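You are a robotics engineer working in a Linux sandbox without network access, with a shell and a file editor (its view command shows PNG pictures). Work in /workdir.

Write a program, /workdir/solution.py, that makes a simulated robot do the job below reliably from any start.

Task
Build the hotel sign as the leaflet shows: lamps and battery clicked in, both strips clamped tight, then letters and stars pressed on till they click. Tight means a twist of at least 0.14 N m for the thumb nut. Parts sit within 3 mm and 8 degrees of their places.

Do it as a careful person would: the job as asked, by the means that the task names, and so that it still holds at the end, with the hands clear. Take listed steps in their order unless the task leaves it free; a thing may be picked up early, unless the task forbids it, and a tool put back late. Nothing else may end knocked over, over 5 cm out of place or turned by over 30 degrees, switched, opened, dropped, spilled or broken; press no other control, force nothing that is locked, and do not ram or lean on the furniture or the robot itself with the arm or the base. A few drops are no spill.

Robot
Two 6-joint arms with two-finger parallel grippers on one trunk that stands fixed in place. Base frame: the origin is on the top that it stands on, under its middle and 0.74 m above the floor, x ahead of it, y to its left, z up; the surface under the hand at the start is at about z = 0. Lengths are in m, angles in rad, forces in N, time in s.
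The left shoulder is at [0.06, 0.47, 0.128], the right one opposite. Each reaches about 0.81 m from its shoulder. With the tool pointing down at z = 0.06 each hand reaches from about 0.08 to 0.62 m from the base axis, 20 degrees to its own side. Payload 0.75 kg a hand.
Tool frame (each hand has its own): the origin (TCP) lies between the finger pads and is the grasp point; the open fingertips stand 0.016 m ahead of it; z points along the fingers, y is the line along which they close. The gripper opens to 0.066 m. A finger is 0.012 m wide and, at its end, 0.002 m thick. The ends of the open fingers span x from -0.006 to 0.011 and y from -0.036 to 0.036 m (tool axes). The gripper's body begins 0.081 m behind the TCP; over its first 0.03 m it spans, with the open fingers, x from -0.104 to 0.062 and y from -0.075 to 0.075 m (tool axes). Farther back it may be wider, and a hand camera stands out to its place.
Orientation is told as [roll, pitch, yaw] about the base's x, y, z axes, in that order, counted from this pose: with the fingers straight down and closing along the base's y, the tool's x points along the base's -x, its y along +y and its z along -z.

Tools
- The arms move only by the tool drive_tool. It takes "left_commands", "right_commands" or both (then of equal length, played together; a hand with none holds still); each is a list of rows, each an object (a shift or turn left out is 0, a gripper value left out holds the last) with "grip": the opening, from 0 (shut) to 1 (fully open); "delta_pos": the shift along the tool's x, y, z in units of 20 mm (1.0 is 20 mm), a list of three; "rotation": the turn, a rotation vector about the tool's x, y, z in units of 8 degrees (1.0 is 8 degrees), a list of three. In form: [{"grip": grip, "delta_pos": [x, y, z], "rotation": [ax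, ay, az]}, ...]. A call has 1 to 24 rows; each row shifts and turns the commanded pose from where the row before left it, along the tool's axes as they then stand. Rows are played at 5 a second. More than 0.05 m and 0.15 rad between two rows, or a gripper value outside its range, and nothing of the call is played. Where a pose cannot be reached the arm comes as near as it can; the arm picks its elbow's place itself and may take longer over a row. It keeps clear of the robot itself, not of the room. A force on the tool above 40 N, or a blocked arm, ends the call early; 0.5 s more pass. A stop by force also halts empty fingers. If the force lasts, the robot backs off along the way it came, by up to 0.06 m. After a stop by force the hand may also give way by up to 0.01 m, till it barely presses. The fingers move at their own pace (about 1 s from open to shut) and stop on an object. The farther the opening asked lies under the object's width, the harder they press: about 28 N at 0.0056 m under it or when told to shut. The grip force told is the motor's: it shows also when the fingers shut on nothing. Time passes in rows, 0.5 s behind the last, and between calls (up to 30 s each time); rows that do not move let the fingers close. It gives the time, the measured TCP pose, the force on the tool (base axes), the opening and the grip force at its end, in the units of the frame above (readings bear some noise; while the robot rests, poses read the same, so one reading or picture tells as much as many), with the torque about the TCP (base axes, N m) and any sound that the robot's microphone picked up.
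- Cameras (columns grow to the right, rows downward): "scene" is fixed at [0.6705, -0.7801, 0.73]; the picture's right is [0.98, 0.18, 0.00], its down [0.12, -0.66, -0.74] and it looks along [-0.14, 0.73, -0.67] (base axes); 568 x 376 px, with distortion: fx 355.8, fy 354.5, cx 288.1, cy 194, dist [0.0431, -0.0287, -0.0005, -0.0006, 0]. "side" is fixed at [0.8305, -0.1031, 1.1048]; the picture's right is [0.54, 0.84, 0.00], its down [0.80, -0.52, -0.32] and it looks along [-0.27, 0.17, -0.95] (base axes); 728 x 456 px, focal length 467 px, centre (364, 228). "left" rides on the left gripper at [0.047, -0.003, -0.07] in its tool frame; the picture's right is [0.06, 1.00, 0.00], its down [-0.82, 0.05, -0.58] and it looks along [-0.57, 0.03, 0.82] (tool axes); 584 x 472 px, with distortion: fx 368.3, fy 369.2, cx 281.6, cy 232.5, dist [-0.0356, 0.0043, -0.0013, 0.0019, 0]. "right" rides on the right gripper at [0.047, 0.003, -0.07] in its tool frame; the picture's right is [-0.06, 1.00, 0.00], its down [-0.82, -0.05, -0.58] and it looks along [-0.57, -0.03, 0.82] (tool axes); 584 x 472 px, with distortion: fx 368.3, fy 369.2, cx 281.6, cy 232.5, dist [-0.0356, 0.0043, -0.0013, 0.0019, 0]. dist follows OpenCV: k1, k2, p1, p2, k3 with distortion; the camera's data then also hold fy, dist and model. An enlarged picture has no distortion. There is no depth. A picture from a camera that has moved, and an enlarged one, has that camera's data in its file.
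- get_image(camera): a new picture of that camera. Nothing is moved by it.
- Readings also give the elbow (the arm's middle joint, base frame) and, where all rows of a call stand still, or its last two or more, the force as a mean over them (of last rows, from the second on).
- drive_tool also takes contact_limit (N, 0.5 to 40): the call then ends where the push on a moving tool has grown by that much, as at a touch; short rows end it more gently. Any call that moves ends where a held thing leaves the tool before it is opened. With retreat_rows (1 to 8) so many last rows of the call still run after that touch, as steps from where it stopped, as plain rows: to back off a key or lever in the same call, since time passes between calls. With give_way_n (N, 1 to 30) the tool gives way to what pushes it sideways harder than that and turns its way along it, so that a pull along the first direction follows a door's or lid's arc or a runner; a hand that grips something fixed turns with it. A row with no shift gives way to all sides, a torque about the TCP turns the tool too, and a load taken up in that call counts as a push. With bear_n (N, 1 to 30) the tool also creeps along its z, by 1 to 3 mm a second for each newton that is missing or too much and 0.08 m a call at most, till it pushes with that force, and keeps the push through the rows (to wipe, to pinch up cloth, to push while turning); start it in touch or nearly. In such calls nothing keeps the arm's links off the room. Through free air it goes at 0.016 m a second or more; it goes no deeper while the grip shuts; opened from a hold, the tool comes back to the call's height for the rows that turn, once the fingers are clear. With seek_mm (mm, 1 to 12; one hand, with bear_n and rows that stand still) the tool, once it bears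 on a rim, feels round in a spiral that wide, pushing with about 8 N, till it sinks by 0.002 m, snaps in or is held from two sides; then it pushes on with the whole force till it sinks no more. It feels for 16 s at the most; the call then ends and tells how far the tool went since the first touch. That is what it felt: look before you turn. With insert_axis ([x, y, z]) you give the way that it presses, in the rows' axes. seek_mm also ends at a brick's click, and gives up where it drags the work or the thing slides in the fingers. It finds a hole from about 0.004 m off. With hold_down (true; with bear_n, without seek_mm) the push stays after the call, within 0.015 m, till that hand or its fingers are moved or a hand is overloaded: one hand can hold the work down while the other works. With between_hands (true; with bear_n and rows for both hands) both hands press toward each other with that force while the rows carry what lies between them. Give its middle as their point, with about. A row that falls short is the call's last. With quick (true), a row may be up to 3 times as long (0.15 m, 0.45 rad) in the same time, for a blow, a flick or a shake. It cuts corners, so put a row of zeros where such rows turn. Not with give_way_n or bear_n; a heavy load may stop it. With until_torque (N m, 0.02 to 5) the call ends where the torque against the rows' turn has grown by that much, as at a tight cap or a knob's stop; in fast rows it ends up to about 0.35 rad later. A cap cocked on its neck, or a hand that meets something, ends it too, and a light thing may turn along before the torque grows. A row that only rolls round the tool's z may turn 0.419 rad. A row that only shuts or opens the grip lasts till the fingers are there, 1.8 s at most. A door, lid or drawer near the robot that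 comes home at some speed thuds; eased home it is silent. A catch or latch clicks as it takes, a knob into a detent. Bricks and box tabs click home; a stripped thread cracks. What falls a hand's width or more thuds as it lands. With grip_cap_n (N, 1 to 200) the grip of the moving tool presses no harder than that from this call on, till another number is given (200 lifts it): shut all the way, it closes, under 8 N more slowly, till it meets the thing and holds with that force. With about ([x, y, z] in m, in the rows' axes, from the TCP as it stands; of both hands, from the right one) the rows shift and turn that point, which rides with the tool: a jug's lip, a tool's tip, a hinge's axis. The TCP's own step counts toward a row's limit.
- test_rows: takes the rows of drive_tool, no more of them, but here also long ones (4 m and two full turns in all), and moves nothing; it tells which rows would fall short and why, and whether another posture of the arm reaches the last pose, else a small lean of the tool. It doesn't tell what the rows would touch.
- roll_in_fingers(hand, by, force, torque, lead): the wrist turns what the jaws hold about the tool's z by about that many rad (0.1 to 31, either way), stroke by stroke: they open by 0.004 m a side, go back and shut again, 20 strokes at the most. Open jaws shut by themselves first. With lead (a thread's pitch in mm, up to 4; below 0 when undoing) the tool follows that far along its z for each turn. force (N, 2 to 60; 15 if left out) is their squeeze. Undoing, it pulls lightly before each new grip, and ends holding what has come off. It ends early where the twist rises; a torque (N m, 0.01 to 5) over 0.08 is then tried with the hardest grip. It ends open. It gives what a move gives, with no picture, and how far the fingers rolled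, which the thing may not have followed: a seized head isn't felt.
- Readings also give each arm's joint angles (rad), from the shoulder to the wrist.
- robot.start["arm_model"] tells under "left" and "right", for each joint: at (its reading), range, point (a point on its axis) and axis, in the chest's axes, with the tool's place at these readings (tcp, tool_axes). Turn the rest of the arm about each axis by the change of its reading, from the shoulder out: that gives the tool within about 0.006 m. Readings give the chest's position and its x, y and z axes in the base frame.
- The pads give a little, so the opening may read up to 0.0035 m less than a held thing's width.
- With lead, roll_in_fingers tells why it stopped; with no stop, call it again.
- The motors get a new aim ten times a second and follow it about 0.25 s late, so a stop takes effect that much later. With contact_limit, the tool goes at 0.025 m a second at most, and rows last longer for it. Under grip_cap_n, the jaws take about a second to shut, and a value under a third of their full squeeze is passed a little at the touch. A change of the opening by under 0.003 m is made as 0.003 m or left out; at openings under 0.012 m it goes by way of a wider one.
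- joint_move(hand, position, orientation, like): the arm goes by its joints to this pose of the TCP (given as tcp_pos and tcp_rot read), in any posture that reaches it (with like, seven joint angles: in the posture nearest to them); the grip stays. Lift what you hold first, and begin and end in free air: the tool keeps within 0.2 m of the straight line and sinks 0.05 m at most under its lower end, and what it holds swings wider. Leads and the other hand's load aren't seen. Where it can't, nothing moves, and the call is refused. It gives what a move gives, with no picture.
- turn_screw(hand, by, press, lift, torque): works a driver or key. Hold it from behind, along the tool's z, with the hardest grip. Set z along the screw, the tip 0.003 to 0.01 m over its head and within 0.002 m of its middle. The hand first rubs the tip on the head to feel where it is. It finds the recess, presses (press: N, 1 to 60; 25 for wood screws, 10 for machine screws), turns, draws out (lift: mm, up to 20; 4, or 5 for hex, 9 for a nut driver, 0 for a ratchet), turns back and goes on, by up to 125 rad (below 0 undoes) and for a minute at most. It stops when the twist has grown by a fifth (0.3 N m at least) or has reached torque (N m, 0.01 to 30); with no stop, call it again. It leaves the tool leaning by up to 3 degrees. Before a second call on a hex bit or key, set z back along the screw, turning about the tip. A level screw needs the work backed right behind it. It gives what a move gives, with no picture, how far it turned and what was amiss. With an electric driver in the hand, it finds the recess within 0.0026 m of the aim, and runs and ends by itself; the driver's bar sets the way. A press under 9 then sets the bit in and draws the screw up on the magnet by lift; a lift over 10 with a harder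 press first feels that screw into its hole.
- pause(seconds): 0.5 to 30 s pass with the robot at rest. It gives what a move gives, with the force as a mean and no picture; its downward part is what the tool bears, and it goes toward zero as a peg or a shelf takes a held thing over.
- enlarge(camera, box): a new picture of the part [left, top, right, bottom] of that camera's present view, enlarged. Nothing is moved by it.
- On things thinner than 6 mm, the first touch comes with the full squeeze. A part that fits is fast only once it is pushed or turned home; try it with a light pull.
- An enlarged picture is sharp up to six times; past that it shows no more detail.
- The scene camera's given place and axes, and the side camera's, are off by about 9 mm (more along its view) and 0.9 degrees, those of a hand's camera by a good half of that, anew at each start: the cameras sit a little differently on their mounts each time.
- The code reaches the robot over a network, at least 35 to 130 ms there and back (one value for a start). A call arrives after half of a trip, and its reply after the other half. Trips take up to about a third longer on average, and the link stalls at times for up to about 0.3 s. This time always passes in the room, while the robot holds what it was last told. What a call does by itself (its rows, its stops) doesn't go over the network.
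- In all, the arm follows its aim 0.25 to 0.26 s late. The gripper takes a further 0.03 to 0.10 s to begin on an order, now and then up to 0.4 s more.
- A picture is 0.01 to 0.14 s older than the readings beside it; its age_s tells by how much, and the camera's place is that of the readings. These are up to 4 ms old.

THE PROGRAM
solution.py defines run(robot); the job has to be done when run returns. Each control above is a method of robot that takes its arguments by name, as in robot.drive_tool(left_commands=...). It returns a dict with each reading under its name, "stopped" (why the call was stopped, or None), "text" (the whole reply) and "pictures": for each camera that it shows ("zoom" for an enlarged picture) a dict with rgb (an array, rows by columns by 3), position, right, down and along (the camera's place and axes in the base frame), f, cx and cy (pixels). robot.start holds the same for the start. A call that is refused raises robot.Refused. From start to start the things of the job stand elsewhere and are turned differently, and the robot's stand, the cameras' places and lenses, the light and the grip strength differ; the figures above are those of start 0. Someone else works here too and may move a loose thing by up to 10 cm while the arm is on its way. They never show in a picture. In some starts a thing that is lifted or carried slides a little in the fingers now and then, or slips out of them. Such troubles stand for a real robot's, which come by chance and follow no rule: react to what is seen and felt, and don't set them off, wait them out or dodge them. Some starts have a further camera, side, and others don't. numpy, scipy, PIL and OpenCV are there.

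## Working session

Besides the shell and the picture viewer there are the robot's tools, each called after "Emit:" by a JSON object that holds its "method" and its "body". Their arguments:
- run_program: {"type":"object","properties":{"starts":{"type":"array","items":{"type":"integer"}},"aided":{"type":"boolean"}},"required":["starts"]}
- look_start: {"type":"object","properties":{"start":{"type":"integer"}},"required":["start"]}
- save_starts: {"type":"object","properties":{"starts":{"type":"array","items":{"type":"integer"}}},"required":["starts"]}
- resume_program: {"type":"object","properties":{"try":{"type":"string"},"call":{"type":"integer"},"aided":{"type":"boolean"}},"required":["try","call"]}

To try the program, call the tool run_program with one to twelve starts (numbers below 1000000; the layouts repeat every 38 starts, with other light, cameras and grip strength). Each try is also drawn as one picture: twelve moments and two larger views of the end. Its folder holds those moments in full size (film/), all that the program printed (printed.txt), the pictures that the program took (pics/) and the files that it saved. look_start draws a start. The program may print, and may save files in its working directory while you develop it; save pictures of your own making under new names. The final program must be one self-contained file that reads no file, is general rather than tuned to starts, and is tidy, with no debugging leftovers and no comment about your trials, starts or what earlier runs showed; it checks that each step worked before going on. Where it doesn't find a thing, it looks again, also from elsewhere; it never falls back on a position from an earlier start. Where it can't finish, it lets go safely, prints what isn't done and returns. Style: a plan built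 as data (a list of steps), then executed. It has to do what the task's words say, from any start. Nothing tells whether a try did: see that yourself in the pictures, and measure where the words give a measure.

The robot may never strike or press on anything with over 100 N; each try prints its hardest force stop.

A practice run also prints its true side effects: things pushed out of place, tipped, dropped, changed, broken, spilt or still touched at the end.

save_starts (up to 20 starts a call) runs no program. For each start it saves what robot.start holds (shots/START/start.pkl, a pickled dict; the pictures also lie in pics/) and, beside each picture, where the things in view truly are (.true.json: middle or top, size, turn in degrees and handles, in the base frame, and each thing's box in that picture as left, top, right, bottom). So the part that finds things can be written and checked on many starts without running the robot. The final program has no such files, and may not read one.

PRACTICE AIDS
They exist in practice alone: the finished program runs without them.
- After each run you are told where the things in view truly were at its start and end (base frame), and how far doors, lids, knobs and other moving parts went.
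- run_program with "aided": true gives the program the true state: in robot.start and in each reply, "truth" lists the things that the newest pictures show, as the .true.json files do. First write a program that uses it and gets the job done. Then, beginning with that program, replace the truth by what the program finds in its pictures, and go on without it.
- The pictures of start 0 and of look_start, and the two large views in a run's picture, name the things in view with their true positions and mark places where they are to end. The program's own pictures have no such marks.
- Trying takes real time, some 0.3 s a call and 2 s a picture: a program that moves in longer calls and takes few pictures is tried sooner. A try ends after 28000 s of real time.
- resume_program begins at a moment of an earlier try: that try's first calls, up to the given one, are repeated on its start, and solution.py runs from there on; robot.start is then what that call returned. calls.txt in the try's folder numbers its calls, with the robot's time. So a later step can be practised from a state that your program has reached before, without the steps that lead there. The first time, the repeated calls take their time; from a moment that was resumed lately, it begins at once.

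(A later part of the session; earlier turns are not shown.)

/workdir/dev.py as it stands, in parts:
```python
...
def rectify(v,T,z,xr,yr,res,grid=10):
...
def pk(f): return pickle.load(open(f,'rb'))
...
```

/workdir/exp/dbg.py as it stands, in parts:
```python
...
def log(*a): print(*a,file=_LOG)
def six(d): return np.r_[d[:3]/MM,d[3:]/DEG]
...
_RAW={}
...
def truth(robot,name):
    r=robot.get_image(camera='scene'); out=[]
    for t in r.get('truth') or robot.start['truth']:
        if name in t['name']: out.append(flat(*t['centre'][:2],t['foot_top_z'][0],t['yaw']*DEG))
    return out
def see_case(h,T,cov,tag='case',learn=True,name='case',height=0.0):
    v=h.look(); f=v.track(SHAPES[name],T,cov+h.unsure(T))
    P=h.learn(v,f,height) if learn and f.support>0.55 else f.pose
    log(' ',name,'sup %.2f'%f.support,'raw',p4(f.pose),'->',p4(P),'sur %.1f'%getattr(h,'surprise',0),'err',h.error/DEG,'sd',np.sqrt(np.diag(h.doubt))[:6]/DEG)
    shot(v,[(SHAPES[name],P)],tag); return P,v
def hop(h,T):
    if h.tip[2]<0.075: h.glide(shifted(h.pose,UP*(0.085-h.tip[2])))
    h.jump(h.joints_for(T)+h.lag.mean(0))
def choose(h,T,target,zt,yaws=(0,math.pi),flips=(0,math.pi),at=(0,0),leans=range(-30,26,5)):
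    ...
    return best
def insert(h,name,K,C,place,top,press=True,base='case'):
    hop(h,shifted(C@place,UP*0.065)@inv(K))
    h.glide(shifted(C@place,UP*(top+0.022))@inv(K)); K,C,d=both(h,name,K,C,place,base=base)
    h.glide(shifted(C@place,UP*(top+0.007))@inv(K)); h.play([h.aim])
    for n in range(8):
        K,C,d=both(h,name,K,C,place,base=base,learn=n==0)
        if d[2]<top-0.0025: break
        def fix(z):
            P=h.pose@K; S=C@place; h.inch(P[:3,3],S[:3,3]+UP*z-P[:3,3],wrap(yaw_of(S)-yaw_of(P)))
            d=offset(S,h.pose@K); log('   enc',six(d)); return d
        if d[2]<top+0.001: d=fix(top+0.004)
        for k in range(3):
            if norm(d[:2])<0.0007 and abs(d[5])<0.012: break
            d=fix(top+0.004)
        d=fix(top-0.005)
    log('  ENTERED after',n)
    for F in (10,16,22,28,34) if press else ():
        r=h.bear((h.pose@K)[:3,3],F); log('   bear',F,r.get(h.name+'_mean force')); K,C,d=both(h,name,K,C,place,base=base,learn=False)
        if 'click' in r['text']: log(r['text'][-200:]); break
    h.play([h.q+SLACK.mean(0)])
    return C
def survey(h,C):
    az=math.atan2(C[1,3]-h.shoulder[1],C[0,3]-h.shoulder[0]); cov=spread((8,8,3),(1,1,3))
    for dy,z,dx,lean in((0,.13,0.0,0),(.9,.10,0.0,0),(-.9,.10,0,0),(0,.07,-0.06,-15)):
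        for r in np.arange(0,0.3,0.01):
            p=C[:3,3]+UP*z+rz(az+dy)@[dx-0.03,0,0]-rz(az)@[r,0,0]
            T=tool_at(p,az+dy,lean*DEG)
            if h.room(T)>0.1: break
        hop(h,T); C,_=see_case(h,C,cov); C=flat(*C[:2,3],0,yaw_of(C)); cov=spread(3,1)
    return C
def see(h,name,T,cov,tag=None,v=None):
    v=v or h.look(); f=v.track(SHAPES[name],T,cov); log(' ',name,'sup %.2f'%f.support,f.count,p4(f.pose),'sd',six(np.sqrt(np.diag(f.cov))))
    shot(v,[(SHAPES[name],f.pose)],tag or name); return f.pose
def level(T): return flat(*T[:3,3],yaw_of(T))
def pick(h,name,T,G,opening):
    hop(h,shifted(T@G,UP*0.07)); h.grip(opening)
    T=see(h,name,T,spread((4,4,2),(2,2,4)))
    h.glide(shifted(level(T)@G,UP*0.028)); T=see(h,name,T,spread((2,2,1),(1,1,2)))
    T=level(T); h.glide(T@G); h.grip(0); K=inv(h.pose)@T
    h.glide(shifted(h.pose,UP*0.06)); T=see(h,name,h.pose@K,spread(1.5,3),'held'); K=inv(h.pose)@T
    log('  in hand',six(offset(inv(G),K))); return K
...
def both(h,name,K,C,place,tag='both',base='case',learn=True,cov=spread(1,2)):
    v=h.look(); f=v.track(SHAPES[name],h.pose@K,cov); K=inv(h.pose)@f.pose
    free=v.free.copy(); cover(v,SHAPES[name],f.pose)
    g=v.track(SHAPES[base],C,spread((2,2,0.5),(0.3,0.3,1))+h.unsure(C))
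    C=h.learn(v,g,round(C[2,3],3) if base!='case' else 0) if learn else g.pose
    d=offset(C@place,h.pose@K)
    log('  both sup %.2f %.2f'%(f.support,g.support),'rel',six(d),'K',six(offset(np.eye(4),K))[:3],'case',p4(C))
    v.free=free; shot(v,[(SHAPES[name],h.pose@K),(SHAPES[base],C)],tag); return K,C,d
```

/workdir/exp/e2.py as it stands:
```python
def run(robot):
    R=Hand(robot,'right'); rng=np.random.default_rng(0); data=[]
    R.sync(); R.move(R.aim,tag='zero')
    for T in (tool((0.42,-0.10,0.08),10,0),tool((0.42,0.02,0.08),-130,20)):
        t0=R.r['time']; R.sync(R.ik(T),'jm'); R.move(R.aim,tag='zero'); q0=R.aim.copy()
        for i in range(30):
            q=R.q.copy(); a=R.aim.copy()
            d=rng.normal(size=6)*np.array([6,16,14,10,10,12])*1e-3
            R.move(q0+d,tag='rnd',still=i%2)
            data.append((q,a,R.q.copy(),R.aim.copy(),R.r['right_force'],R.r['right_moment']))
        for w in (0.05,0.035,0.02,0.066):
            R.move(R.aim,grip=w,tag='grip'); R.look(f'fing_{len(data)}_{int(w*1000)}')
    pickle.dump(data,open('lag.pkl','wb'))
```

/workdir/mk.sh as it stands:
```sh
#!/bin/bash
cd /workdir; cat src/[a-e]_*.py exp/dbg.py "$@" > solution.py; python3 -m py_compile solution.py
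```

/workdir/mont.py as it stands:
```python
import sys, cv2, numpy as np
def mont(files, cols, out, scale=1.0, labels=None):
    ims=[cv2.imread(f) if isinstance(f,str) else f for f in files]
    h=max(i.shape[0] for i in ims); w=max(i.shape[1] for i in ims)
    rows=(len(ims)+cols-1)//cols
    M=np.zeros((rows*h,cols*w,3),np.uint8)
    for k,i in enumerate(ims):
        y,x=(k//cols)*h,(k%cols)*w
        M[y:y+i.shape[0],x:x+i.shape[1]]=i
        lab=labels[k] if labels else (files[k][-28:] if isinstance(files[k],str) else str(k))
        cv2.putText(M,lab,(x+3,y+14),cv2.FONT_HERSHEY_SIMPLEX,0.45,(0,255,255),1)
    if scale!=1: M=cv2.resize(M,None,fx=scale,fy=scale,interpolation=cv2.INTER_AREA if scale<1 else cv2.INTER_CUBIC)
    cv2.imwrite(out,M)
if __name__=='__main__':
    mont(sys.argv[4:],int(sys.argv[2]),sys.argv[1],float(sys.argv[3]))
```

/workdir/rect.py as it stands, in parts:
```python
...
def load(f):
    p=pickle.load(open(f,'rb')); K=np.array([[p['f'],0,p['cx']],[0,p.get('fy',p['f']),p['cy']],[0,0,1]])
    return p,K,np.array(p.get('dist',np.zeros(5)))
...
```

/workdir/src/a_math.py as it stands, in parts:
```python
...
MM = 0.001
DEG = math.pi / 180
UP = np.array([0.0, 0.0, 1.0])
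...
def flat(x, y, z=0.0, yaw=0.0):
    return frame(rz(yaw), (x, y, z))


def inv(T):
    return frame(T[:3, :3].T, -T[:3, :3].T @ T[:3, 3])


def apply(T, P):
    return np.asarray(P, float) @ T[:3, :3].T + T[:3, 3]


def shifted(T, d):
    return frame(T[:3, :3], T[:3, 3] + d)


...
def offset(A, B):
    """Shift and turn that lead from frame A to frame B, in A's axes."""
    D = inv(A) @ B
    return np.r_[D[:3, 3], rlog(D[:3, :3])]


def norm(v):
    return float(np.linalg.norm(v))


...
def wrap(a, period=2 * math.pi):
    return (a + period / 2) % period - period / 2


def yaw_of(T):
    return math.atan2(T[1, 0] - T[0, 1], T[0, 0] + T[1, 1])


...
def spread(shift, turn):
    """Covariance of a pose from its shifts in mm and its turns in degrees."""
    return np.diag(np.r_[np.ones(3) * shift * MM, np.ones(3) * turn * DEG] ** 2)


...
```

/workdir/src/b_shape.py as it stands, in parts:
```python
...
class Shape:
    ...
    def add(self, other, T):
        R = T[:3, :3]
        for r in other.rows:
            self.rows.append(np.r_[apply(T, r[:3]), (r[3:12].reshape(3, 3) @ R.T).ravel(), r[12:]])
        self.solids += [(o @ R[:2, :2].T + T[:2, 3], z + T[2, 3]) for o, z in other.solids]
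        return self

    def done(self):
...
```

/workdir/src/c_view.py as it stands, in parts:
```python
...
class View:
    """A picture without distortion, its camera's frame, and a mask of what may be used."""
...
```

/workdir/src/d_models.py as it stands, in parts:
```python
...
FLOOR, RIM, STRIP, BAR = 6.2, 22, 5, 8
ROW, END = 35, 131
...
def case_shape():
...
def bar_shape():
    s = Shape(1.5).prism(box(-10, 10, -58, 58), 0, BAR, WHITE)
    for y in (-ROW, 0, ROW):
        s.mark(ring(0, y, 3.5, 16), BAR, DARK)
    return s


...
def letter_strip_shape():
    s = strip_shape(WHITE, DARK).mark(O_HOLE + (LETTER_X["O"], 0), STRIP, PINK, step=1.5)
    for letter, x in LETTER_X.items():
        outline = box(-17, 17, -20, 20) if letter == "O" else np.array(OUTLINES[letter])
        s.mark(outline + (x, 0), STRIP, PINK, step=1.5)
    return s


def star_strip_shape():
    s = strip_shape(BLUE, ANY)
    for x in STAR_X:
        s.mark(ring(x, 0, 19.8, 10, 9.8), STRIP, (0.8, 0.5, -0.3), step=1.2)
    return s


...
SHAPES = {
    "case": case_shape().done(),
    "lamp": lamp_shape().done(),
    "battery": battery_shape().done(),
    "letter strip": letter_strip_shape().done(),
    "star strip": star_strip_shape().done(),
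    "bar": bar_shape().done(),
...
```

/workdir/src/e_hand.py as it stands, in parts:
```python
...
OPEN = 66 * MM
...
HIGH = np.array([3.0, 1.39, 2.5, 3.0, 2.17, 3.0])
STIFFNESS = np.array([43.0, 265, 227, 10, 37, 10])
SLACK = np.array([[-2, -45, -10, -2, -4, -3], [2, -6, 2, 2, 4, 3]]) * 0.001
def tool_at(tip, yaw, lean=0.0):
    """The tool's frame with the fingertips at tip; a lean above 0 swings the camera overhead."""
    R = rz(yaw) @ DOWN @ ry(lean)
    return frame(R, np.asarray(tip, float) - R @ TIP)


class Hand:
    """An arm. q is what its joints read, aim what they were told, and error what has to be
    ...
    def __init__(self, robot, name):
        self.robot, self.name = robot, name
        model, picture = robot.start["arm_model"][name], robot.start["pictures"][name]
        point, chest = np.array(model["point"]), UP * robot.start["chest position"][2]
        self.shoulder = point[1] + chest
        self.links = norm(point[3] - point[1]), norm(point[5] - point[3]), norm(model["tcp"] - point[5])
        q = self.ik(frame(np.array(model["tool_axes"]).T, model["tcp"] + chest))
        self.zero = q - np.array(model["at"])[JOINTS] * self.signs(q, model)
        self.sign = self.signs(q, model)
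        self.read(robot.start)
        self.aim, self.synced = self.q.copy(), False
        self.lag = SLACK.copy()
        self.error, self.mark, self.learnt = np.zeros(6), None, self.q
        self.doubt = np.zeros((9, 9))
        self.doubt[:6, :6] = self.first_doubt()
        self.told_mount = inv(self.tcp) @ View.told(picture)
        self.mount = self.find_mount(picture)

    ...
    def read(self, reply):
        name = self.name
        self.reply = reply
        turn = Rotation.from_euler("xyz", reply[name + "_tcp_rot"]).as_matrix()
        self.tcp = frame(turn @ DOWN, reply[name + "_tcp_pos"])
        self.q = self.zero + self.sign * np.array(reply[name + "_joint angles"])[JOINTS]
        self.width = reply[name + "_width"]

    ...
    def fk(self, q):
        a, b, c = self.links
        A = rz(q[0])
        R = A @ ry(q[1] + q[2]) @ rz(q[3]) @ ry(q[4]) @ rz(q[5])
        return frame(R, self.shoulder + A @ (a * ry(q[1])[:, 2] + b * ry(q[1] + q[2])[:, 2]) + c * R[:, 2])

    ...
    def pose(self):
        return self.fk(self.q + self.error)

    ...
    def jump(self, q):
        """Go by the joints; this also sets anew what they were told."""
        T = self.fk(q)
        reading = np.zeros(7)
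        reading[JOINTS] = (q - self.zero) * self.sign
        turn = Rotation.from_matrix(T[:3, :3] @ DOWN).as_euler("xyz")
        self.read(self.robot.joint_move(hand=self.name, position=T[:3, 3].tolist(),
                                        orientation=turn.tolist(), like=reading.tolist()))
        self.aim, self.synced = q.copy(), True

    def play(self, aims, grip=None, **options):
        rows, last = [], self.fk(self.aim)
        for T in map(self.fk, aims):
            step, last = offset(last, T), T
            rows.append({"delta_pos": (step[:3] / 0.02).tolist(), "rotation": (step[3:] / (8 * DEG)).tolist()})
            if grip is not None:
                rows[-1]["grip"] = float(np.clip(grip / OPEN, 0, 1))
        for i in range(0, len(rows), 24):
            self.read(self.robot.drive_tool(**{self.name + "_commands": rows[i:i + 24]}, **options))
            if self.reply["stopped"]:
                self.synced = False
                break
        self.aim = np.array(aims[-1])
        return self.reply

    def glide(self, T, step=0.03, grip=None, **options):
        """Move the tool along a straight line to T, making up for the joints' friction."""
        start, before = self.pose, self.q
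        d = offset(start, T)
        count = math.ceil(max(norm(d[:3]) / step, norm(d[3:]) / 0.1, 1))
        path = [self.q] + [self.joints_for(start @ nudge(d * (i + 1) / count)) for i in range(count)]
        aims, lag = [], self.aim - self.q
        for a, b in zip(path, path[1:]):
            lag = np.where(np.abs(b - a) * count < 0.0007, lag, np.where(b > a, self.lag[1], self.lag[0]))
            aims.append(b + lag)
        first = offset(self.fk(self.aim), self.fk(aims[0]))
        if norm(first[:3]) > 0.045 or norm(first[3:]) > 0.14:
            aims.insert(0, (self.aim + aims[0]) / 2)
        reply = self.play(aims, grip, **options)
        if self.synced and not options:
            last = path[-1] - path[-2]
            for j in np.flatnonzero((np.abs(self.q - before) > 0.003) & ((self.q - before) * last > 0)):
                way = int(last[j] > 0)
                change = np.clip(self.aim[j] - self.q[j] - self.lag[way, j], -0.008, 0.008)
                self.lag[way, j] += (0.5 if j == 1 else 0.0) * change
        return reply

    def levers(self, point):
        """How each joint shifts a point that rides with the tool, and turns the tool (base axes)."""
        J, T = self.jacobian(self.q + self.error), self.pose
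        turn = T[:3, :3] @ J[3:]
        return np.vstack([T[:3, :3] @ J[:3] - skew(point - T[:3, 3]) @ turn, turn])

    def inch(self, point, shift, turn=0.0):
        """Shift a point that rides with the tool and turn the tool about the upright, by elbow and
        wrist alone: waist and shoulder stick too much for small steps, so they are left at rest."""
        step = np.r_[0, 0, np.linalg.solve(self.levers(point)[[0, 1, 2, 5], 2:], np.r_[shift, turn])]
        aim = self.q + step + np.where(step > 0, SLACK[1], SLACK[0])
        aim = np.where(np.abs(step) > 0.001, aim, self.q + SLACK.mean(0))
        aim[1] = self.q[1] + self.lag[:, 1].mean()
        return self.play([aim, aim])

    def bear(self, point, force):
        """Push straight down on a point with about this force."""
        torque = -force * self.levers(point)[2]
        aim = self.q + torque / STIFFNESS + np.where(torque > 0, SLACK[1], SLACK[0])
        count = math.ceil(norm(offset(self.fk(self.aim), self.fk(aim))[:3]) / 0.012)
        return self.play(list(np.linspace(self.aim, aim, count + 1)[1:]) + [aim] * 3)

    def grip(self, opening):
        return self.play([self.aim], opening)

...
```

```bash
cd /workdir && grep -v "shot" runs/014_start37/log.txt | sed -n '10,400p' | awk '/LAMP/{n=0} {n++; if(n<2||n>16) print}' | sed 's/ w 0.*\(\[(.*\)$/ \1/; s/ w 0[0-9. ]*$//; s/ case \[.*//; s/  */ /g' | cut -c1-220
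```

```text
LAMP 76 -35 5 0.8049382358366169
l play t 22.8 tip [490. 96. 24.3] dq [ 2 9 24 -12 -38 4] lag [ 2 -12 15 -2 -13 3] F [1.0, -2.6, 2.9]
l play t 23.5 tip [489.4 95.9 23.5] dq [ 0 0 3 -2 -2 0] lag [ 2 -12 12 0 -11 3] F [1.2, -2.6, 3.2]
 both sup 0.89 0.79 rel [ 0.2 0.8 12.5 -0. 0.2 0.1] K [ 2.4 -0. 19.3]
l play t 24.7 tip [489.4 96.8 21. ] dq [ 0 2 2 5 -2 0] lag [ 0 -28 2 -1 -7 5] F [-3.5, 4.3, -0.9]
 enc [ 1.1 0.2 10.7 -0.2 -0. 0.1]
l play t 25.6 tip [490. 95.5 23.5] dq [ 0 0 -8 -3 4 0] lag [ 0 -26 -6 -2 -4 5] F [-8.1, 7.6, -1.4]
 enc [-0.3 -0.1 13.2 -0.2 0.2 0.1]
l play t 26.6 tip [490. 95.1 16.5] dq [ 0 -5 34 -2 -42 3] lag [ 0 -21 3 2 -4 4] F [7.8, -7.5, 9.3]
 enc [-0.8 -0.2 6.2 -0.6 0.9 0.1]
 both sup 0.90 0.81 rel [-0.1 -0.8 7. -0.6 0.7 0.1] K [ 2.4 -0. 19.4]
l play t 27.8 tip [489.8 95.2 20.5] dq [ 0 0 -14 0 19 -1] lag [ 0 -26 -13 -4 10 1] F [-5.9, 6.1, -3.3]
 enc [ 0.1 -0.5 11. -0.4 0.5 0.1]
l play t 28.8 tip [489.6 94.9 15.6] dq [ 0 -2 21 -2 -26 1] lag [ 0 -24 9 -3 -11 6] F [7.7, -6.0, 8.7]
 enc [-0.2 -0.3 6.1 -0.6 0.9 0.1]
 both sup 0.90 0.79 rel [-0.1 -0.1 6.4 -0.4 1. 0.1] K [ 2.4 -0. 19.4]
l play t 30.0 tip [489.9 95.8 21.9] dq [ 2 0 -22 -1 30 0] lag [ -2 -26 -8 1 0 0] F [-6.9, 4.7, -1.5]
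 enc [ 0.8 -0.5 12.7 -0.1 0.7 0.1]
l play t 30.9 tip [489.9 95.8 19.9] dq [ 0 0 7 0 -9 0] lag [ 0 -26 -2 -6 1 6] F [8.6, -6.9, 1.3]
 enc [ 0.7 -0.6 10.7 -0.2 0.8 0.2]
l play t 31.9 tip [488.7 96.7 19.8] dq [0 0 0 0 7 0] lag [ 0 -26 -14 -6 2 6] F [-5.7, 4.4, -3.6]
 enc [ 1.9 0.4 10.6 0.1 0.5 0.1]
l play t 32.8 tip [489.6 94.5 21.8] dq [ 0 0 -6 -6 -2 2] lag [ 0 -26 -8 0 -4 4] F [-2.2, 1.8, -0.9]
 enc [-0.5 0.1 12.6 0. 1. 0.1]
l play t 33.8 tip [490.3 94. 18.3] dq [ 0 -9 30 0 -38 7] lag [ 0 -17 5 3 -5 0] F [9.1, -8.0, 8.2]
 enc [-1.2 -0.6 9. -0.6 1.8 -0.2]
 both sup 0.89 0.79 rel [-1.7 -0. 8.3 -0.7 1.3 -0.3] K [ 2.3 -0. 19.3]
l play t 35.0 tip [489.1 97.3 20.4] dq [ 0 0 -9 9 26 -10] lag [ 0 -26 -14 -2 2 -1] F [-5.1, 4.7, -3.2]
 enc [ 1.9 0.5 10.5 -0.4 0.3 0.1]
l play t 35.9 tip [490.1 96.5 22. ] dq [ 0 0 -5 0 0 0] lag [ 0 -26 -9 -6 -7 6] F [-6.0, 5.2, -2.7]
 enc [ 0.9 -0.3 12.1 -0.6 0.5 0.1]
l play t 36.9 tip [490.7 95.5 22.1] dq [ 0 0 0 -2 -5 0] lag [ 0 -26 -4 -4 -2 6] F [2.1, -0.4, 0.2]
 enc [-0.2 -0.7 12.2 -0.7 0.8 0.1]
l play t 37.8 tip [490.7 95.5 22.1] dq [0 0 0 0 0 7] lag [ 0 -26 -4 -4 6 -1] F [0.2, -0.6, -0.6]
 enc [-0.2 -0.7 12.2 -0.7 0.8 -0.3]
l play t 38.8 tip [490.5 95. 16.1] dq [ 0 -2 25 -3 -32 -4] lag [ 0 -24 9 -1 -9 -1] F [7.9, -7.4, 8.7]
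 enc [-0.8 -0.4 6.2 -0.9 1.3 0.1]
 both sup 0.90 0.79 rel [-0. -0.7 7. -0.8 1. 0.1] K [ 2.2 -0. 19.3]
l play t 40.0 tip [489.6 95.6 19.7] dq [ 0 -1 -11 0 20 0] lag [ 0 -25 -17 -4 9 5] F [-6.5, 4.9, -3.6]
 enc [ 0.8 0.1 10.6 -0.5 0.6 0.1]
l play t 41.0 tip [489.6 95.6 19.7] dq [0 0 0 0 0 0] lag [ 0 -26 -15 -4 7 5] F [-4.7, 4.5, -2.2]
 enc [ 0.8 0.1 10.6 -0.5 0.6 0.1]
l play t 41.9 tip [489.6 95.6 19.7] dq [0 0 0 0 0 0] lag [ 0 -26 -15 -4 7 5] F [-5.2, 3.8, -2.8]
 enc [ 0.8 0.1 10.6 -0.5 0.6 0.1]
l play t 42.9 tip [489.9 95.4 20.3] dq [ 0 0 -2 0 1 0] lag [ 0 -26 -13 -4 6 5] F [-3.8, 2.7, -2.2]
 enc [ 0.6 -0.2 11.2 -0.6 0.7 0.1]
l play t 43.8 tip [490.1 94.8 15.5] dq [ 0 -4 25 -2 -33 0] lag [ 0 -22 6 -3 -9 7] F [8.3, -8.0, 8.4]
 enc [-0.1 -0.3 6.4 -0.9 1.3 0.2]
 both sup 0.90 0.80 rel [-0.1 -0.4 6.4 -1. 1.2 0.2] K [ 2.2 -0. 19.3]
l play t 45.0 tip [490.9 94. 25.9] dq [ 0 -2 -32 0 37 0] lag [ 0 -24 2 0 -6 5] F [-8.3, 6.9, -2.3]
 enc [-1. -0.9 16.8 -0.9 1.1 0.1]
l play t 46.0 tip [491.2 93.8 24.8] dq [ 0 0 4 0 -7 0] lag [ 0 -26 14 0 -11 5] F [4.7, -3.9, 2.0]
 enc [-1.3 -1.2 15.7 -1. 1.2 0.1]
l play t 46.9 tip [491.1 93.8 24.2] dq [ 0 0 2 0 -2 0] lag [ 0 -26 12 0 -9 5] F [4.8, -4.9, 2.1]
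 enc [-1.2 -1.1 15.1 -1. 1.2 0.1]
l play t 47.9 tip [491.1 93.8 24.2] dq [0 0 0 0 0 0] lag [ 0 -26 12 0 -9 5] F [5.1, -4.4, 1.4]
 enc [-1.2 -1.1 15.1 -1. 1.2 0.1]
l play t 48.9 tip [489.9 94.6 16.5] dq [ 0 -8 42 -2 -44 0] lag [ 0 -18 1 -1 -5 8] F [8.6, -6.6, 9.1]
 enc [-0.4 -0.1 7.4 -1.3 1.7 0.3]
 both sup 0.90 0.79 rel [-0.1 -0.6 7. -1.1 1.5 0.3] K [ 2.2 -0. 19.3]
l play t 50.1 tip [489.1 95.1 20.4] dq [ 0 0 -14 0 23 4] lag [ 0 -26 -14 -3 7 4] F [-5.9, 5.6, -2.7]
 enc [ 0.7 0.1 10.9 -0.8 1.1 0. ]
l play t 51.0 tip [490. 94.2 16.3] dq [ 0 -2 19 -1 -30 1] lag [ 0 -24 11 -3 -13 5] F [7.8, -6.1, 8.5]
 enc [-0.4 -0.7 6.7 -1.2 1.7 0.1]
 both sup 0.90 0.80 rel [-0.1 -0.6 7.1 -1.2 1.7 0.1] K [ 2.2 0. 19.3]
l play t 52.2 tip [489.4 94.6 21.3] dq [ 0 0 -18 0 27 0] lag [ 0 -26 -9 -3 2 4] F [-6.2, 6.0, -1.7]
 enc [ 0.4 -0. 12.2 -0.8 1.3 0. ]
l play t 53.3 tip [490.8 94.6 16.1] dq [ 2 -2 23 -2 -34 0] lag [ -2 -24 11 -2 -13 7] F [6.8, -5.2, 8.8]
 enc [ 0.1 -1.4 6.9 -1.2 1.9 0.3]
 ENTERED after 7
l play t 55.0 tip [489.6 94. 14.8] dq [ -4 -3 10 5 -10 4] lag [ 6 19 6 12 21 -1] F [10.5, -11.7, 14.8]
 bear 10 [9.19, -10.15, 13.53]
 both sup 0.90 0.81 rel [-0. 0.3 5.6 -1.4 1.8 -0.1] K [ 2.2 0. 19.2]
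l play t 56.9 tip [489.9 94.4 14.1] dq [-3 -2 6 11 -7 -4] lag [ 1 30 18 13 22 7] F [15.2, -15.0, 21.3]
 bear 16 [16.32, -15.39, 20.28]
 both sup 0.90 0.82 rel [-0. 0.2 4.6 -2.1 1.5 -0.3] K [ 2.2 -0. 19.2]
l play t 58.5 tip [488.5 95.1 11.2] dq [ -6 -4 17 15 -14 -3] lag [ 4 45 16 12 34 6] F [22.1, -20.4, 23.7] [('heard', 'snap')]
 bear 22 [20.24, -20.21, 23.1]
 both sup 0.86 0.82 rel [ 0.2 0. 1.3 -2.3 0.5 -0.3] K [ 2.2 -0. 19.1]
l play t 59.7 tip [488.6 95.8 10.2] dq [-1 -1 5 6 -5 0] lag [-1 55 36 19 30 3] F [-2.2, 3.5, -2.1] [('stops so far', '1, the hardest at 40 N')]
 bear 28 None
 both sup 0.85 0.81 rel [ 0. 0.1 1.1 -1.7 0.2 -0.4] K [ 2.6 0.2 18.6]
l play t 61.3 tip [487.9 95.9 10.2] dq [ 0 0 0 -2 3 -2] lag [-2 67 49 29 26 6] F [-2.8, 3.2, 2.3] [('stops so far', '1, the hardest at 40 N')]
 bear 34 [-3.77, 2.8, 1.92]
 both sup 0.85 0.80 rel [-0. 0.1 1.2 -1.4 0.3 -0.4] K [ 2.6 0.2 18.5]
```

```bash
cd /workdir && python3 - <<'E'
s=open('src/e_hand.py').read()
a=s.index('    def play(self, aims'); b=s.index('    def glide(')
s=s[:a]+'''    def play(self, aims, grip=None, **options):
        """Send the joints through these aims, in as many rows as that takes."""
        rows, last = [], self.aim
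        for aim in aims:
            whole = offset(self.fk(last), self.fk(aim))
            count = math.ceil(max(norm(whole[:3]) / 0.04, norm(whole[3:]) / 0.13, 1))
            poses = [self.fk(q) for q in np.linspace(last, aim, count + 1)]
            for step in map(offset, poses, poses[1:]):
                rows.append({"delta_pos": (step[:3] / 0.02).tolist(), "rotation": (step[3:] / (8 * DEG)).tolist()})
                if grip is not None:
                    rows[-1]["grip"] = float(np.clip(grip / OPEN, 0, 1))
            self.way = np.where(np.abs(aim - last) > 0.0005, np.sign(aim - last), self.way)
            last = aim
        self.aim = np.array(last)
        for i in range(0, len(rows), 24):
            self.read(self.robot.drive_tool(**{self.name + "_commands": rows[i:i + 24]}, **options))
            if self.reply["stopped"]:
                self.aim, self.synced = self.q + self.lag.mean(0), False
                break
        return self.reply

'''+s[b:]
s=s.replace('''        first = offset(self.fk(self.aim), self.fk(aims[0]))
        if norm(first[:3]) > 0.045 or norm(first[3:]) > 0.14:
            aims.insert(0, (self.aim + aims[0]) / 2)
''','')
s=s.replace('''        aim = self.q + step + np.where(step > 0, SLACK[1], SLACK[0])
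        aim = np.where(np.abs(step) > 0.001, aim, self.q + SLACK.mean(0))
        aim[1] = self.q[1] + self.lag[:, 1].mean()
''','''        way = np.where(np.abs(step) > 0.001, np.sign(step), self.way)
        aim = self.aim + step + (way - self.way) * (SLACK[1] - SLACK[0]) * 0.4
        aim = np.clip(aim, self.q + step + SLACK[0] - GIVE, self.q + step + SLACK[1] + GIVE)
        aim[:2] = (self.q + self.lag.mean(0))[:2]
''')
s=s.replace("STIFFNESS = np.array([43.0, 265, 227, 10, 37, 10])","STIFFNESS = np.array([43.0, 130, 227, 15, 37, 10])\nGIVE = np.array([2, 5, 20, 4, 14, 4]) * 0.001")
s=s.replace("self.aim, self.synced = self.q.copy(), False\n","self.aim, self.way, self.synced = self.q.copy(), np.zeros(6), False\n")
s=s.replace("        self.aim, self.synced = q.copy(), True","        self.aim, self.way, self.synced = q.copy(), np.sign(q - self.aim), True")
open('src/e_hand.py','w').write(s)
s=open('exp/dbg.py').read()
a=s.index('def insert(')
b=s.index('def survey(')
s=s[:a]+'''def insert(h,name,K,C,place,top,depth,press=False,base='case',tries=6):
    hop(h,shifted(C@place,UP*(top+0.05))@inv(K))
    h.glide(shifted(C@place,UP*(top+0.022))@inv(K)); K,C,d=both(h,name,K,C,place,base=base)
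    h.glide(shifted(C@place,UP*(top+0.006))@inv(K)); h.play([h.aim])
    for n in range(tries):
        K,C,d=both(h,name,K,C,place,base=base,learn=n==0)
        if d[2]<top-0.003 or (press and n and norm(d[:2])<0.001): break
        def fix(z):
            P=h.pose@K; S=C@place; h.inch(P[:3,3],S[:3,3]+UP*z-P[:3,3],wrap(yaw_of(S)-yaw_of(P)))
            d=offset(S,h.pose@K); log('   enc',six(d)); return d
        if d[2]<top+0.001: d=fix(top+0.004)
        for k in range(3):
            if norm(d[:2])<0.0007 and abs(d[5])<0.004: break
            d=fix(top+0.004)
        d=fix(top-depth)
    log('  ENTERED after',n)
    for F in (15,24,32) if press else ():
        r=h.bear((h.pose@K)[:3,3],F); log('   bear',F,r.get(h.name+'_mean force')); K,C,d=both(h,name,K,C,place,base=base,learn=False)
        if 'snap' in r.get('heard',''): break
    if press: h.play([h.q+SLACK.mean(0)])
    return K,C
'''+s[b:]
s=s.replace("if base!='case' else 0)","if 'strip' in base else 0)")
open('exp/dbg.py','w').write(s)
E
cat > exp/e9.py <<'E'
def run(robot):
    L=Hand(robot,'left'); R=Hand(robot,'right')
    C=truth(robot,'case')[0]
    hop(L,tool_at((0.35,0.45,0.15),0))
    C=survey(R,C)
    data=[]; rng=np.random.default_rng(0)
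    hop(R,tool_at(C[:3,3]+UP*0.06,0)); R.grip(0); R.glide(tool_at(C[:3,3]+UP*0.022,0))
    for F in (5,10,15,20,25,30):
        q=R.q.copy(); R.bear(R.tip,F); a=R.aim.copy()
        for i in range(3):
            r=R.reply; J=R.levers(R.pose[:3,3]); data.append((R.aim-R.q,J.T@np.r_[r.get('right_mean force',r['right_force']),r['right_moment']]))
            if F>12 and i<2: b=a+rng.normal(size=6)*[.012,0,0,.02,.015,.03]; _RAW['play'](R,[b,b,b])
    pickle.dump(data,open('stiff.pkl','wb'))
    R.play([R.q+SLACK.mean(0)]); R.glide(shifted(R.pose,UP*0.06),grip=0.066); C,_=see_case(R,C,spread(3,1))
    sign=case_shape()
    def do(name,T,place,zt,opening,top,depth,flips,leans=(0,)):
        c,G,fl,lean,el=choose(R,T,C@place,zt,flips=flips,leans=leans,yaws=(0,math.pi) if name!='bar' else (math.pi/2,-math.pi/2)); log('PART',name,fl,lean,el)
        K=pick(R,name,T,G,opening); place=place@flat(0,0,0,fl)
        return insert(R,name,K,C,place,top,depth)+(place,)
    for name,y,s in (('letter strip',-35,letter_strip_shape()),('star strip',35,star_strip_shape())):
        K,C,place=do(name,truth(robot,name)[0],flat(0,y*MM,RIM*MM),0.0,0.066,0.013,0.007,(0,))
        R.glide(shifted(C@place,UP*0.002)@inv(K)); both(R,name,K,C,place,learn=False)
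        R.grip(0.058); R.glide(shifted(R.pose,UP*0.06)); see(R,name,C@place,spread(2,1))
        SHAPES['case']=sign.add(s,place).done()
    x=max((-END,END),key=lambda x:-norm(apply(C,[x*MM,0,0])-R.shoulder))
    K,C,place=do('bar',truth(robot,'bar')[0],flat(x*MM,0,0.027),0.001,0.034,0.020,0.007,(0,math.pi))
    R.glide(shifted(C@place,UP*0.001)@inv(K)); both(R,'bar',K,C,place,learn=False)
    R.grip(0.028); R.glide(shifted(R.pose,UP*0.06)); see(R,'bar',C@place,spread(2,1))
    SHAPES['case']=sign.add(bar_shape(),place).done()
    T=level(truth(robot,'nut')[0]); T=flat(*T[:3,3],0)
    K,C,place=do('nut',T,flat(x*MM,0,0.035,-yaw_of(C)+30*DEG),0.004,0.038,0.012,0.006,(0,))
    for i in range(5):
        r=robot.roll_in_fingers(hand='right',by=6.28,force=15,lead=1.0,torque=0.2); R.read(r)
        log('ROLL',r['text'][r['text'].index('chest axes'):][50:],r['time'],R.tip*1000,R.q*1000,r['right_width'],r['right_moment'])
        both(R,'nut',K,C,place,learn=False,cov=spread(3,2))
        t=robot.get_image(camera='scene').get('truth'); log([(x['centre'],x['yaw']) for x in t if 'nut' in x['name']])
E
./mk.sh exp/e9.py
```

```text
(no output)
```

Emit:
{"method": "run_program", "body": {"starts": [3], "aided": true}}

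```text
start 3: the program ran to its end; ended at 366 s after 157 calls; force stops 3, the hardest at 47 N; side effects: none; picture: runs/015_start3/film.png
truly, at the start (base frame, m): light box case middle [0.424, -0.127, 0.024], turned -106.0 degrees; letter strip middle [0.48, -0.443, 0.022], turned 180.0 degrees; star strip middle [0.48, -0.525, 0.022], turned 180.0 degrees; clamp bar middle [0.41, -0.379, 0.02], turned 90.0 degrees; clamp bar middle [0.41, -0.327, 0.02], turned 90.0 degrees; lamp module middle [0.448, 0.153, 0.013], turned -6.0 degrees; lamp module middle [0.324, 0.314, 0.01], turned -88.0 degrees; lamp module middle [0.429, 0.33, 0.01], turned -172.0 degrees; lamp module middle [0.352, 0.264, 0.013], turned -165.0 degrees; battery pack middle [0.535, -0.355, 0.014], turned 90.0 degrees; thumb nut middle [0.582, -0.386, 0.013], turned 121.0 degrees; thumb nut middle [0.6, -0.328, 0.013], turned 90.0 degrees; h-shaped letter middle [0.517, 0.195, 0.013], turned 90.0 degrees; o-shaped letter middle [0.588, 0.136, 0.013], turned -97.0 degrees; t-shaped letter middle [0.586, 0.302, 0.013], turned 69.0 degrees; e-shaped letter middle [0.348, 0.139, 0.013], turned 125.0 degrees
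truly, at the end (base frame, m): light box case middle [0.424, -0.128, 0.024], turned -106.0 degrees; letter strip middle [0.39, -0.117, 0.028], turned -106.0 degrees; star strip middle [0.458, -0.137, 0.028], turned -106.0 degrees; clamp bar middle [0.387, -0.253, 0.031], turned -106.0 degrees; clamp bar middle [0.41, -0.327, 0.02], turned 90.0 degrees; lamp module middle [0.448, 0.153, 0.013], turned -6.0 degrees; lamp module middle [0.324, 0.314, 0.01], turned -88.0 degrees; lamp module middle [0.429, 0.33, 0.01], turned -172.0 degrees; lamp module middle [0.352, 0.264, 0.013], turned -165.0 degrees; battery pack middle [0.535, -0.355, 0.014], turned 90.0 degrees; thumb nut middle [0.388, -0.253, 0.043], turned 104.0 degrees; thumb nut middle [0.6, -0.328, 0.013], turned 90.0 degrees; h-shaped letter middle [0.517, 0.195, 0.013], turned 90.0 degrees; o-shaped letter middle [0.588, 0.136, 0.013], turned -97.0 degrees; t-shaped letter middle [0.586, 0.302, 0.013], turned 69.0 degrees; e-shaped letter middle [0.348, 0.139, 0.013], turned 125.0 degrees
```

```bash
cd /workdir && cat > sl.sh <<'E'
#!/bin/bash
grep -v "shot" "$1" | sed 's/ w 0.*\(\[(.*\)$/ \1/; s/ case \[.*//; s/ sd \[.*//; s/  */ /g; s/\[ /[/g; s/ \]/]/g' | cut -c1-${2:-200}
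E
chmod +x sl.sh; ./sl.sh runs/015_start3/log.txt 400 | sed -n '13,400p' | awk '/PART/{p=1} !p||!/^r (play|jump)/{print}'; python3 - <<'E'
import pickle,numpy as np
D=pickle.load(open('/workdir/runs/015_start3/stiff.pkl','rb')); lag=np.array([d[0] for d in D]); tau=np.array([d[1] for d in D])
for j in range(6):
    A=np.c_[lag[:,j],np.ones(len(lag))]; c=np.linalg.lstsq(A,tau[:,j],rcond=None)[0]; print(j,'k %.1f zero %.1f res %.2f'%(-c[0],-c[1]/c[0]*1000,np.std(A@c-tau[:,j])),lag[:,j].std()*1000)
E
```

```text
r play t 15.3 tip [423.6 -129.1 22.7] dq [-1 54 59 0 -103 0] lag [-3 -2 -3 -1 -3 5] F [1.2, 0.9, 7.8] w 0.0 22.8 
r play t 16.9 tip [423.1 -129.6 21.5] dq [0 -1 6 0 -5 0] lag [-2 14 2 -3 1 -3] F [5.6, 4.6, 16.8] w 0.0 22.6 
r play t 18.6 tip [423.4 -129.3 21.5] dq [0 0 0 0 -2 2] lag [-2 32 14 -4 -3 -5] F [-2.5, -0.5, 24.5] w 0.0 22.4 
r play t 20.0 tip [423.6 -129.2 22.5] dq [0 -2 0 0 0 -2] lag [2 53 20 -5 -5 -1] F [2.0, 1.6, 36.5] w 0.0 22.9 
r play t 23.6 tip [423.8 -129.3 22.2] dq [-2 0 0 4 0 -3] lag [0 -22 -4 0 0 0] F [4.6, 4.4, 5.0] [('stops so far', '1, the hardest at 42 N')]
r play t 28.1 tip [420.5 -123.7 22.] dq [1 2 0 -2 -2 1] lag [0 -22 -4 0 0 0] F [4.3, 3.9, 4.7] [('stops so far', '2, the hardest at 45 N')]
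r play t 32.7 tip [421.9 -125.8 22.5] dq [0 -2 2 0 0 3] lag [0 -22 -4 0 0 0] F [2.6, 3.1, 2.7] [('stops so far', '3, the hardest at 47 N')]
r play t 36.0 tip [416.4 -123.2 26.9] dq [0 0 -6 0 8 0] lag [0 -25 2 0 -8 0] F [-4.2, -1.7, -0.8] [('stops so far', '3, the hardest at 47 N')]
r play t 37.2 tip [417.2 -122.8 82.7] dq [0 -44 -116 -1 168 3] lag [0 -54 -2 1 1 -3] F [-0.9, 0.8, -5.1] [('stops so far', '3, the hardest at 47 N')]
 case sup 0.94 raw [424.1 -128.7 -0.6 -105.2 0.2] -> [424.3 -128.8 -0. -105.1 0.1] sur 0.2 err [1.3 0.2 -0.1 -3.3 -0.7 1.4]
PART letter strip 0 0 1.2168705242257318
 letter strip sup 0.98 614 [481.4 -443.2 16. -179.6 0.4]
 letter strip sup 0.96 619 [481.9 -443.7 15.7 -179.7 0.4]
 letter strip sup 0.89 614 [479.5 -444.8 74.7 -179.9 0.2]
 in hand [-0.9 -0. 0.8 -0.2 0.3 -0.1]
 both sup 0.89 0.83 rel [1.4 -0.7 32.3 -0.3 -0.5 -0.] K [3.1 0. 14.7]
 both sup 0.90 0.76 rel [1.4 -0. 16. 0.1 -0.2 0.5] K [3.1 0. 14.7]
 enc [0.6 -0.6 16. -0. 0. -0.2]
 enc [0.6 -0.5 17.4 -0.1 -0.1 0.2]
 enc [-1.1 0.4 17.4 0.2 0.4 -0.2]
 enc [-1.6 0.5 13.9 0.7 1.4 -0.2]
 both sup 0.90 0.77 rel [-0.9 1. 13.9 0.7 0.2 -0.2] K [3.1 0. 14.6]
 enc [0.8 0.1 13.9 0.4 -0.2 0.2]
 enc [1. -0. 17.8 0.2 -0.6 -0.3]
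 enc [-0.8 -0.2 17.8 0.2 -0.2 0.1]
 enc [0.5 -0.9 15. 0.1 -0.3 0.1]
 enc [0.9 0. 6.6 0.8 0.4 -0.]
 both sup 0.90 0.78 rel [1.4 0.3 6.9 0.8 0.8 -0.] K [3.1 0. 14.6]
 ENTERED after 2
 both sup 0.89 0.79 rel [1.6 -0.5 1.8 0.2 0.1 0.2] K [3.1 0. 14.6]
 letter strip sup 0.97 599 [390.8 -119.5 22.8 -105.3 0.3]
PART star strip 0 0 1.0248263283786558
 star strip sup 0.95 425 [482.8 -523.8 14.9 -179.7 0.5]
 star strip sup 0.93 430 [482. -524.9 14.8 -179.7 0.4]
 star strip sup 0.84 415 [480.5 -524. 76.1 179.9 0.6]
 in hand [-1.7 -0. 1. -0.3 0.4 -0.2]
 both sup 0.84 0.85 rel [1.1 -1.5 29.5 0.3 -0.9 -0.1] K [5.7 -0.1 14.6]
 both sup 0.85 0.83 rel [1.7 -1.7 14. -0.3 -0.7 0.5] K [5.8 -0.1 14.4]
 enc [1.5 -1.2 14.5 -0.2 -0.8 -0.1]
 enc [-0.3 -0. 17.6 -0. -0.5 -0.1]
 enc [-1.6 0.9 11.7 0.7 0.5 0.1]
 both sup 0.85 0.80 rel [-1.8 1.5 12.2 1. -0.4 0.1] K [5.7 -0.1 14.3]
 enc [0.2 -0.1 12.1 0.6 -0.9 0.1]
 enc [0. 0. 10.7 0.7 -0.8 -0.1]
 both sup 0.85 0.79 rel [-0.2 -0.2 10.8 0.6 -0.4 -0.] K [5.7 -0.1 14.3]
 enc [0. -0.3 13.6 0.4 -0.7 -0.2]
 enc [0.7 0.4 7.7 0.7 -0.3 0.1]
 both sup 0.84 0.81 rel [0.2 -0.1 7.9 0.6 -0.3 0.2] K [5.7 -0.1 14.2]
 ENTERED after 3
 both sup 0.83 0.82 rel [0.8 -0.5 0.8 0.1 -0.4 0.4] K [5.7 -0.1 14.3]
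 star strip sup 0.92 425 [458. -138.7 20.7 -105.1 0.5]
PART bar 0 0 1.6393528239226403
 bar sup 0.99 156 [409.3 -380.8 13.5 90.5 0.8]
 bar sup 0.98 160 [409. -380.8 13.4 90.6 1.]
 bar sup 0.85 139 [407.7 -383.1 73.7 90.3 0.7]
 in hand [0.1 0.7 0.1 0.8 -0.4 -0.1]
 both sup 0.85 0.93 rel [-0.4 1.7 40.6 -0.3 0.5 -0.3] K [3.3 -0.1 16.4]
 both sup 0.84 0.93 rel [1. -0.2 25.9 -0.5 0.3 -0.] K [3.4 -0.1 16.3]
 enc [0.9 -0.1 24. -0.4 0.5 -0.]
 enc [0.5 0.1 24. -0.3 0.6 -0.]
 enc [-0.6 0.7 13.4 1.1 1.8 0.1]
 both sup 0.88 0.91 rel [-0.4 0.7 13.8 1. 1.8 0.1] K [3.6 -0. 16.2]
 ENTERED after 1
 both sup 0.83 0.92 rel [1. 0.6 3.5 0.6 0.2 0.1] K [3.6 -0. 16.2]
 bar sup 0.93 162 [389.9 -256.3 24.3 -105.3 0.5]
PART nut 0 0 0.930693081157217
 nut sup 0.93 134 [583.4 -386.3 3.4 0.5 0.7]
 nut sup 0.82 140 [583.8 -386.3 2.6 0.8 1.]
 nut sup 0.83 94 [583.2 -386.4 52. 0.5 5.3]
 in hand [2.7 0.1 0.8 -0.1 3.9 -0.5]
 both sup 0.73 0.73 rel [-0.5 -0.2 35.3 -1.5 -0.4 -0.6] K [1.1 -0.2 18.8]
 both sup 0.66 0.70 rel [0.4 0.6 17. -0.3 0.5 0.3] K [1. -0.4 19.2]
 enc [-0.7 -0.3 14.4 -0.3 0.4 0.1]
 enc [-0.5 0.2 15.2 -0.3 0.5 -0.1]
 enc [0.4 -0.2 6.8 -0.4 -1. 0.3]
 both sup 0.69 0.70 rel [0.5 0.7 7.1 -0. -0.7 -0.1] K [1.3 -0.1 18.8]
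 ENTERED after 1
ROLL 0, 0.0, 1.0]]
stops so far: 3, the hardest at 47 N
fingers rolled: 6.283
strokes: 4 200.4 [387.2 -255.1 37.4] [557. 411.7 1701.4 60.3 961.4 37.9] 0.066 [0.17, -0.15, -0.01]
 both sup 0.61 0.75 rel [1. 0.1 2.6 -0.9 -2.4 -1.1] K [2. -1.3 14.7]
[([0.388, -0.253, 0.047], 146.0), ([0.6, -0.328, 0.013], 90.0)]
ROLL 0, 0.0, 1.0]]
stops so far: 3, the hardest at 47 N
fingers rolled: 6.283
strokes: 4 253.2 [386.8 -255.9 42.5] [552. 399.7 1699.4 69.3 973.4 9.9] 0.0655 [0.03, 0.06, 0.01]
 both sup 0.62 0.74 rel [0.5 0.4 2.3 -0.5 -1.5 0.5] K [2.4 -0. 20.6]
[([0.388, -0.253, 0.046], 138.0), ([0.6, -0.328, 0.013], 90.0)]
ROLL 0, 0.0, 1.0]]
stops so far: 3, the hardest at 47 N
fingers rolled: 6.283
strokes: 4 294.0 [385.6 -258.2 40.1] [553. 399.7 1708.4 60.3 968.4 -8.1] 0.0657 [0.12, -0.16, -0.04]
 both sup 0.64 0.75 rel [0.7 0.4 1.1 -0.3 -1.6 1.3] K [0.1 0.1 19.3]
[([0.388, -0.253, 0.045], 139.0), ([0.6, -0.328, 0.013], 90.0)]
ROLL 0, 0.0, 1.0]]
stops so far: 3, the hardest at 47 N
fingers rolled: 6.283
strokes: 5 332.4 [387.3 -251.3 39.3] [555. 401.7 1710.4 62.3 964.4 1871.9] 0.0328 [0.02, -0.09, 0.04]
 both sup 0.67 0.69 rel [-0.4 0.5 2. 0.3 0.6 -106.2] K [-0.3 -0.4 18.5]
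[([0.388, -0.253, 0.044], 103.0), ([0.6, -0.328, 0.013], 90.0)]
ROLL 0, 0.0, 1.0]]
stops so far: 3, the hardest at 47 N
fingers rolled: 6.283
strokes: 3 365.9 [388. -252.2 38.] [555. 401.7 1715.4 55.3 955.4 1873.9] 0.0529 [0.0, 0.06, -0.02]
 both sup 0.61 0.72 rel [-0.5 0.5 0.5 3. 4.2 -105.2] K [0.9 -0.8 18.6]
[([0.388, -0.253, 0.043], 104.0), ([0.6, -0.328, 0.013], 90.0)]
0 k 72.6 zero 0.1 res 0.12 2.7334462937388304
1 k 185.5 zero -35.5 res 4.37 30.31988850743507
2 k 224.6 zero -12.7 res 3.99 8.988446798937543
3 k 7.4 zero -0.7 res 0.12 2.8164885888159796
4 k 144.4 zero -3.2 res 0.49 5.72180738306776
5 k 7.5 zero -5.0 res 0.02 4.269286391241023
```

```bash
cd /workdir && cat >> dev.py <<'E'
def loadv(f):
    d=pk(f); v=View.__new__(View); v.rgb=d['rgb'].astype(np.float32); v.f,v.c,v.free,v.camera=d['f'],d['c'],d['free'],d['camera']; v.size=np.array(v.rgb.shape[1::-1]); return v,d['poses']
E
cat > tmp/r.py <<'E'
exec(open('dev.py').read())
fs=sorted(glob.glob('runs/015_start3/v*.pkl')); 
ls=[f for f in fs if 'letter strip' in f]; ss=[f for f in fs if 'star strip' in f]; cs=sorted(glob.glob('runs/009_start3/v*.pkl'))
ims=[]
for f in (ls[0],ls[2]):
    v,P=loadv(f); ims.append(rectify(v,P[0],12,(-125,125),(-28,28),0.14))
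v,P=loadv(ss[0]); ims.append(rectify(v,P[0],12,(-125,125),(-28,28),0.14))
v,P=loadv(cs[4]); ims.append(rectify(v,P[0],22,(-42,42),(-9.4,9.4),0.047,5))
mont(ims,1,'tmp/m.png')
E
python3 tmp/r.py
```

```text
(no output)
```

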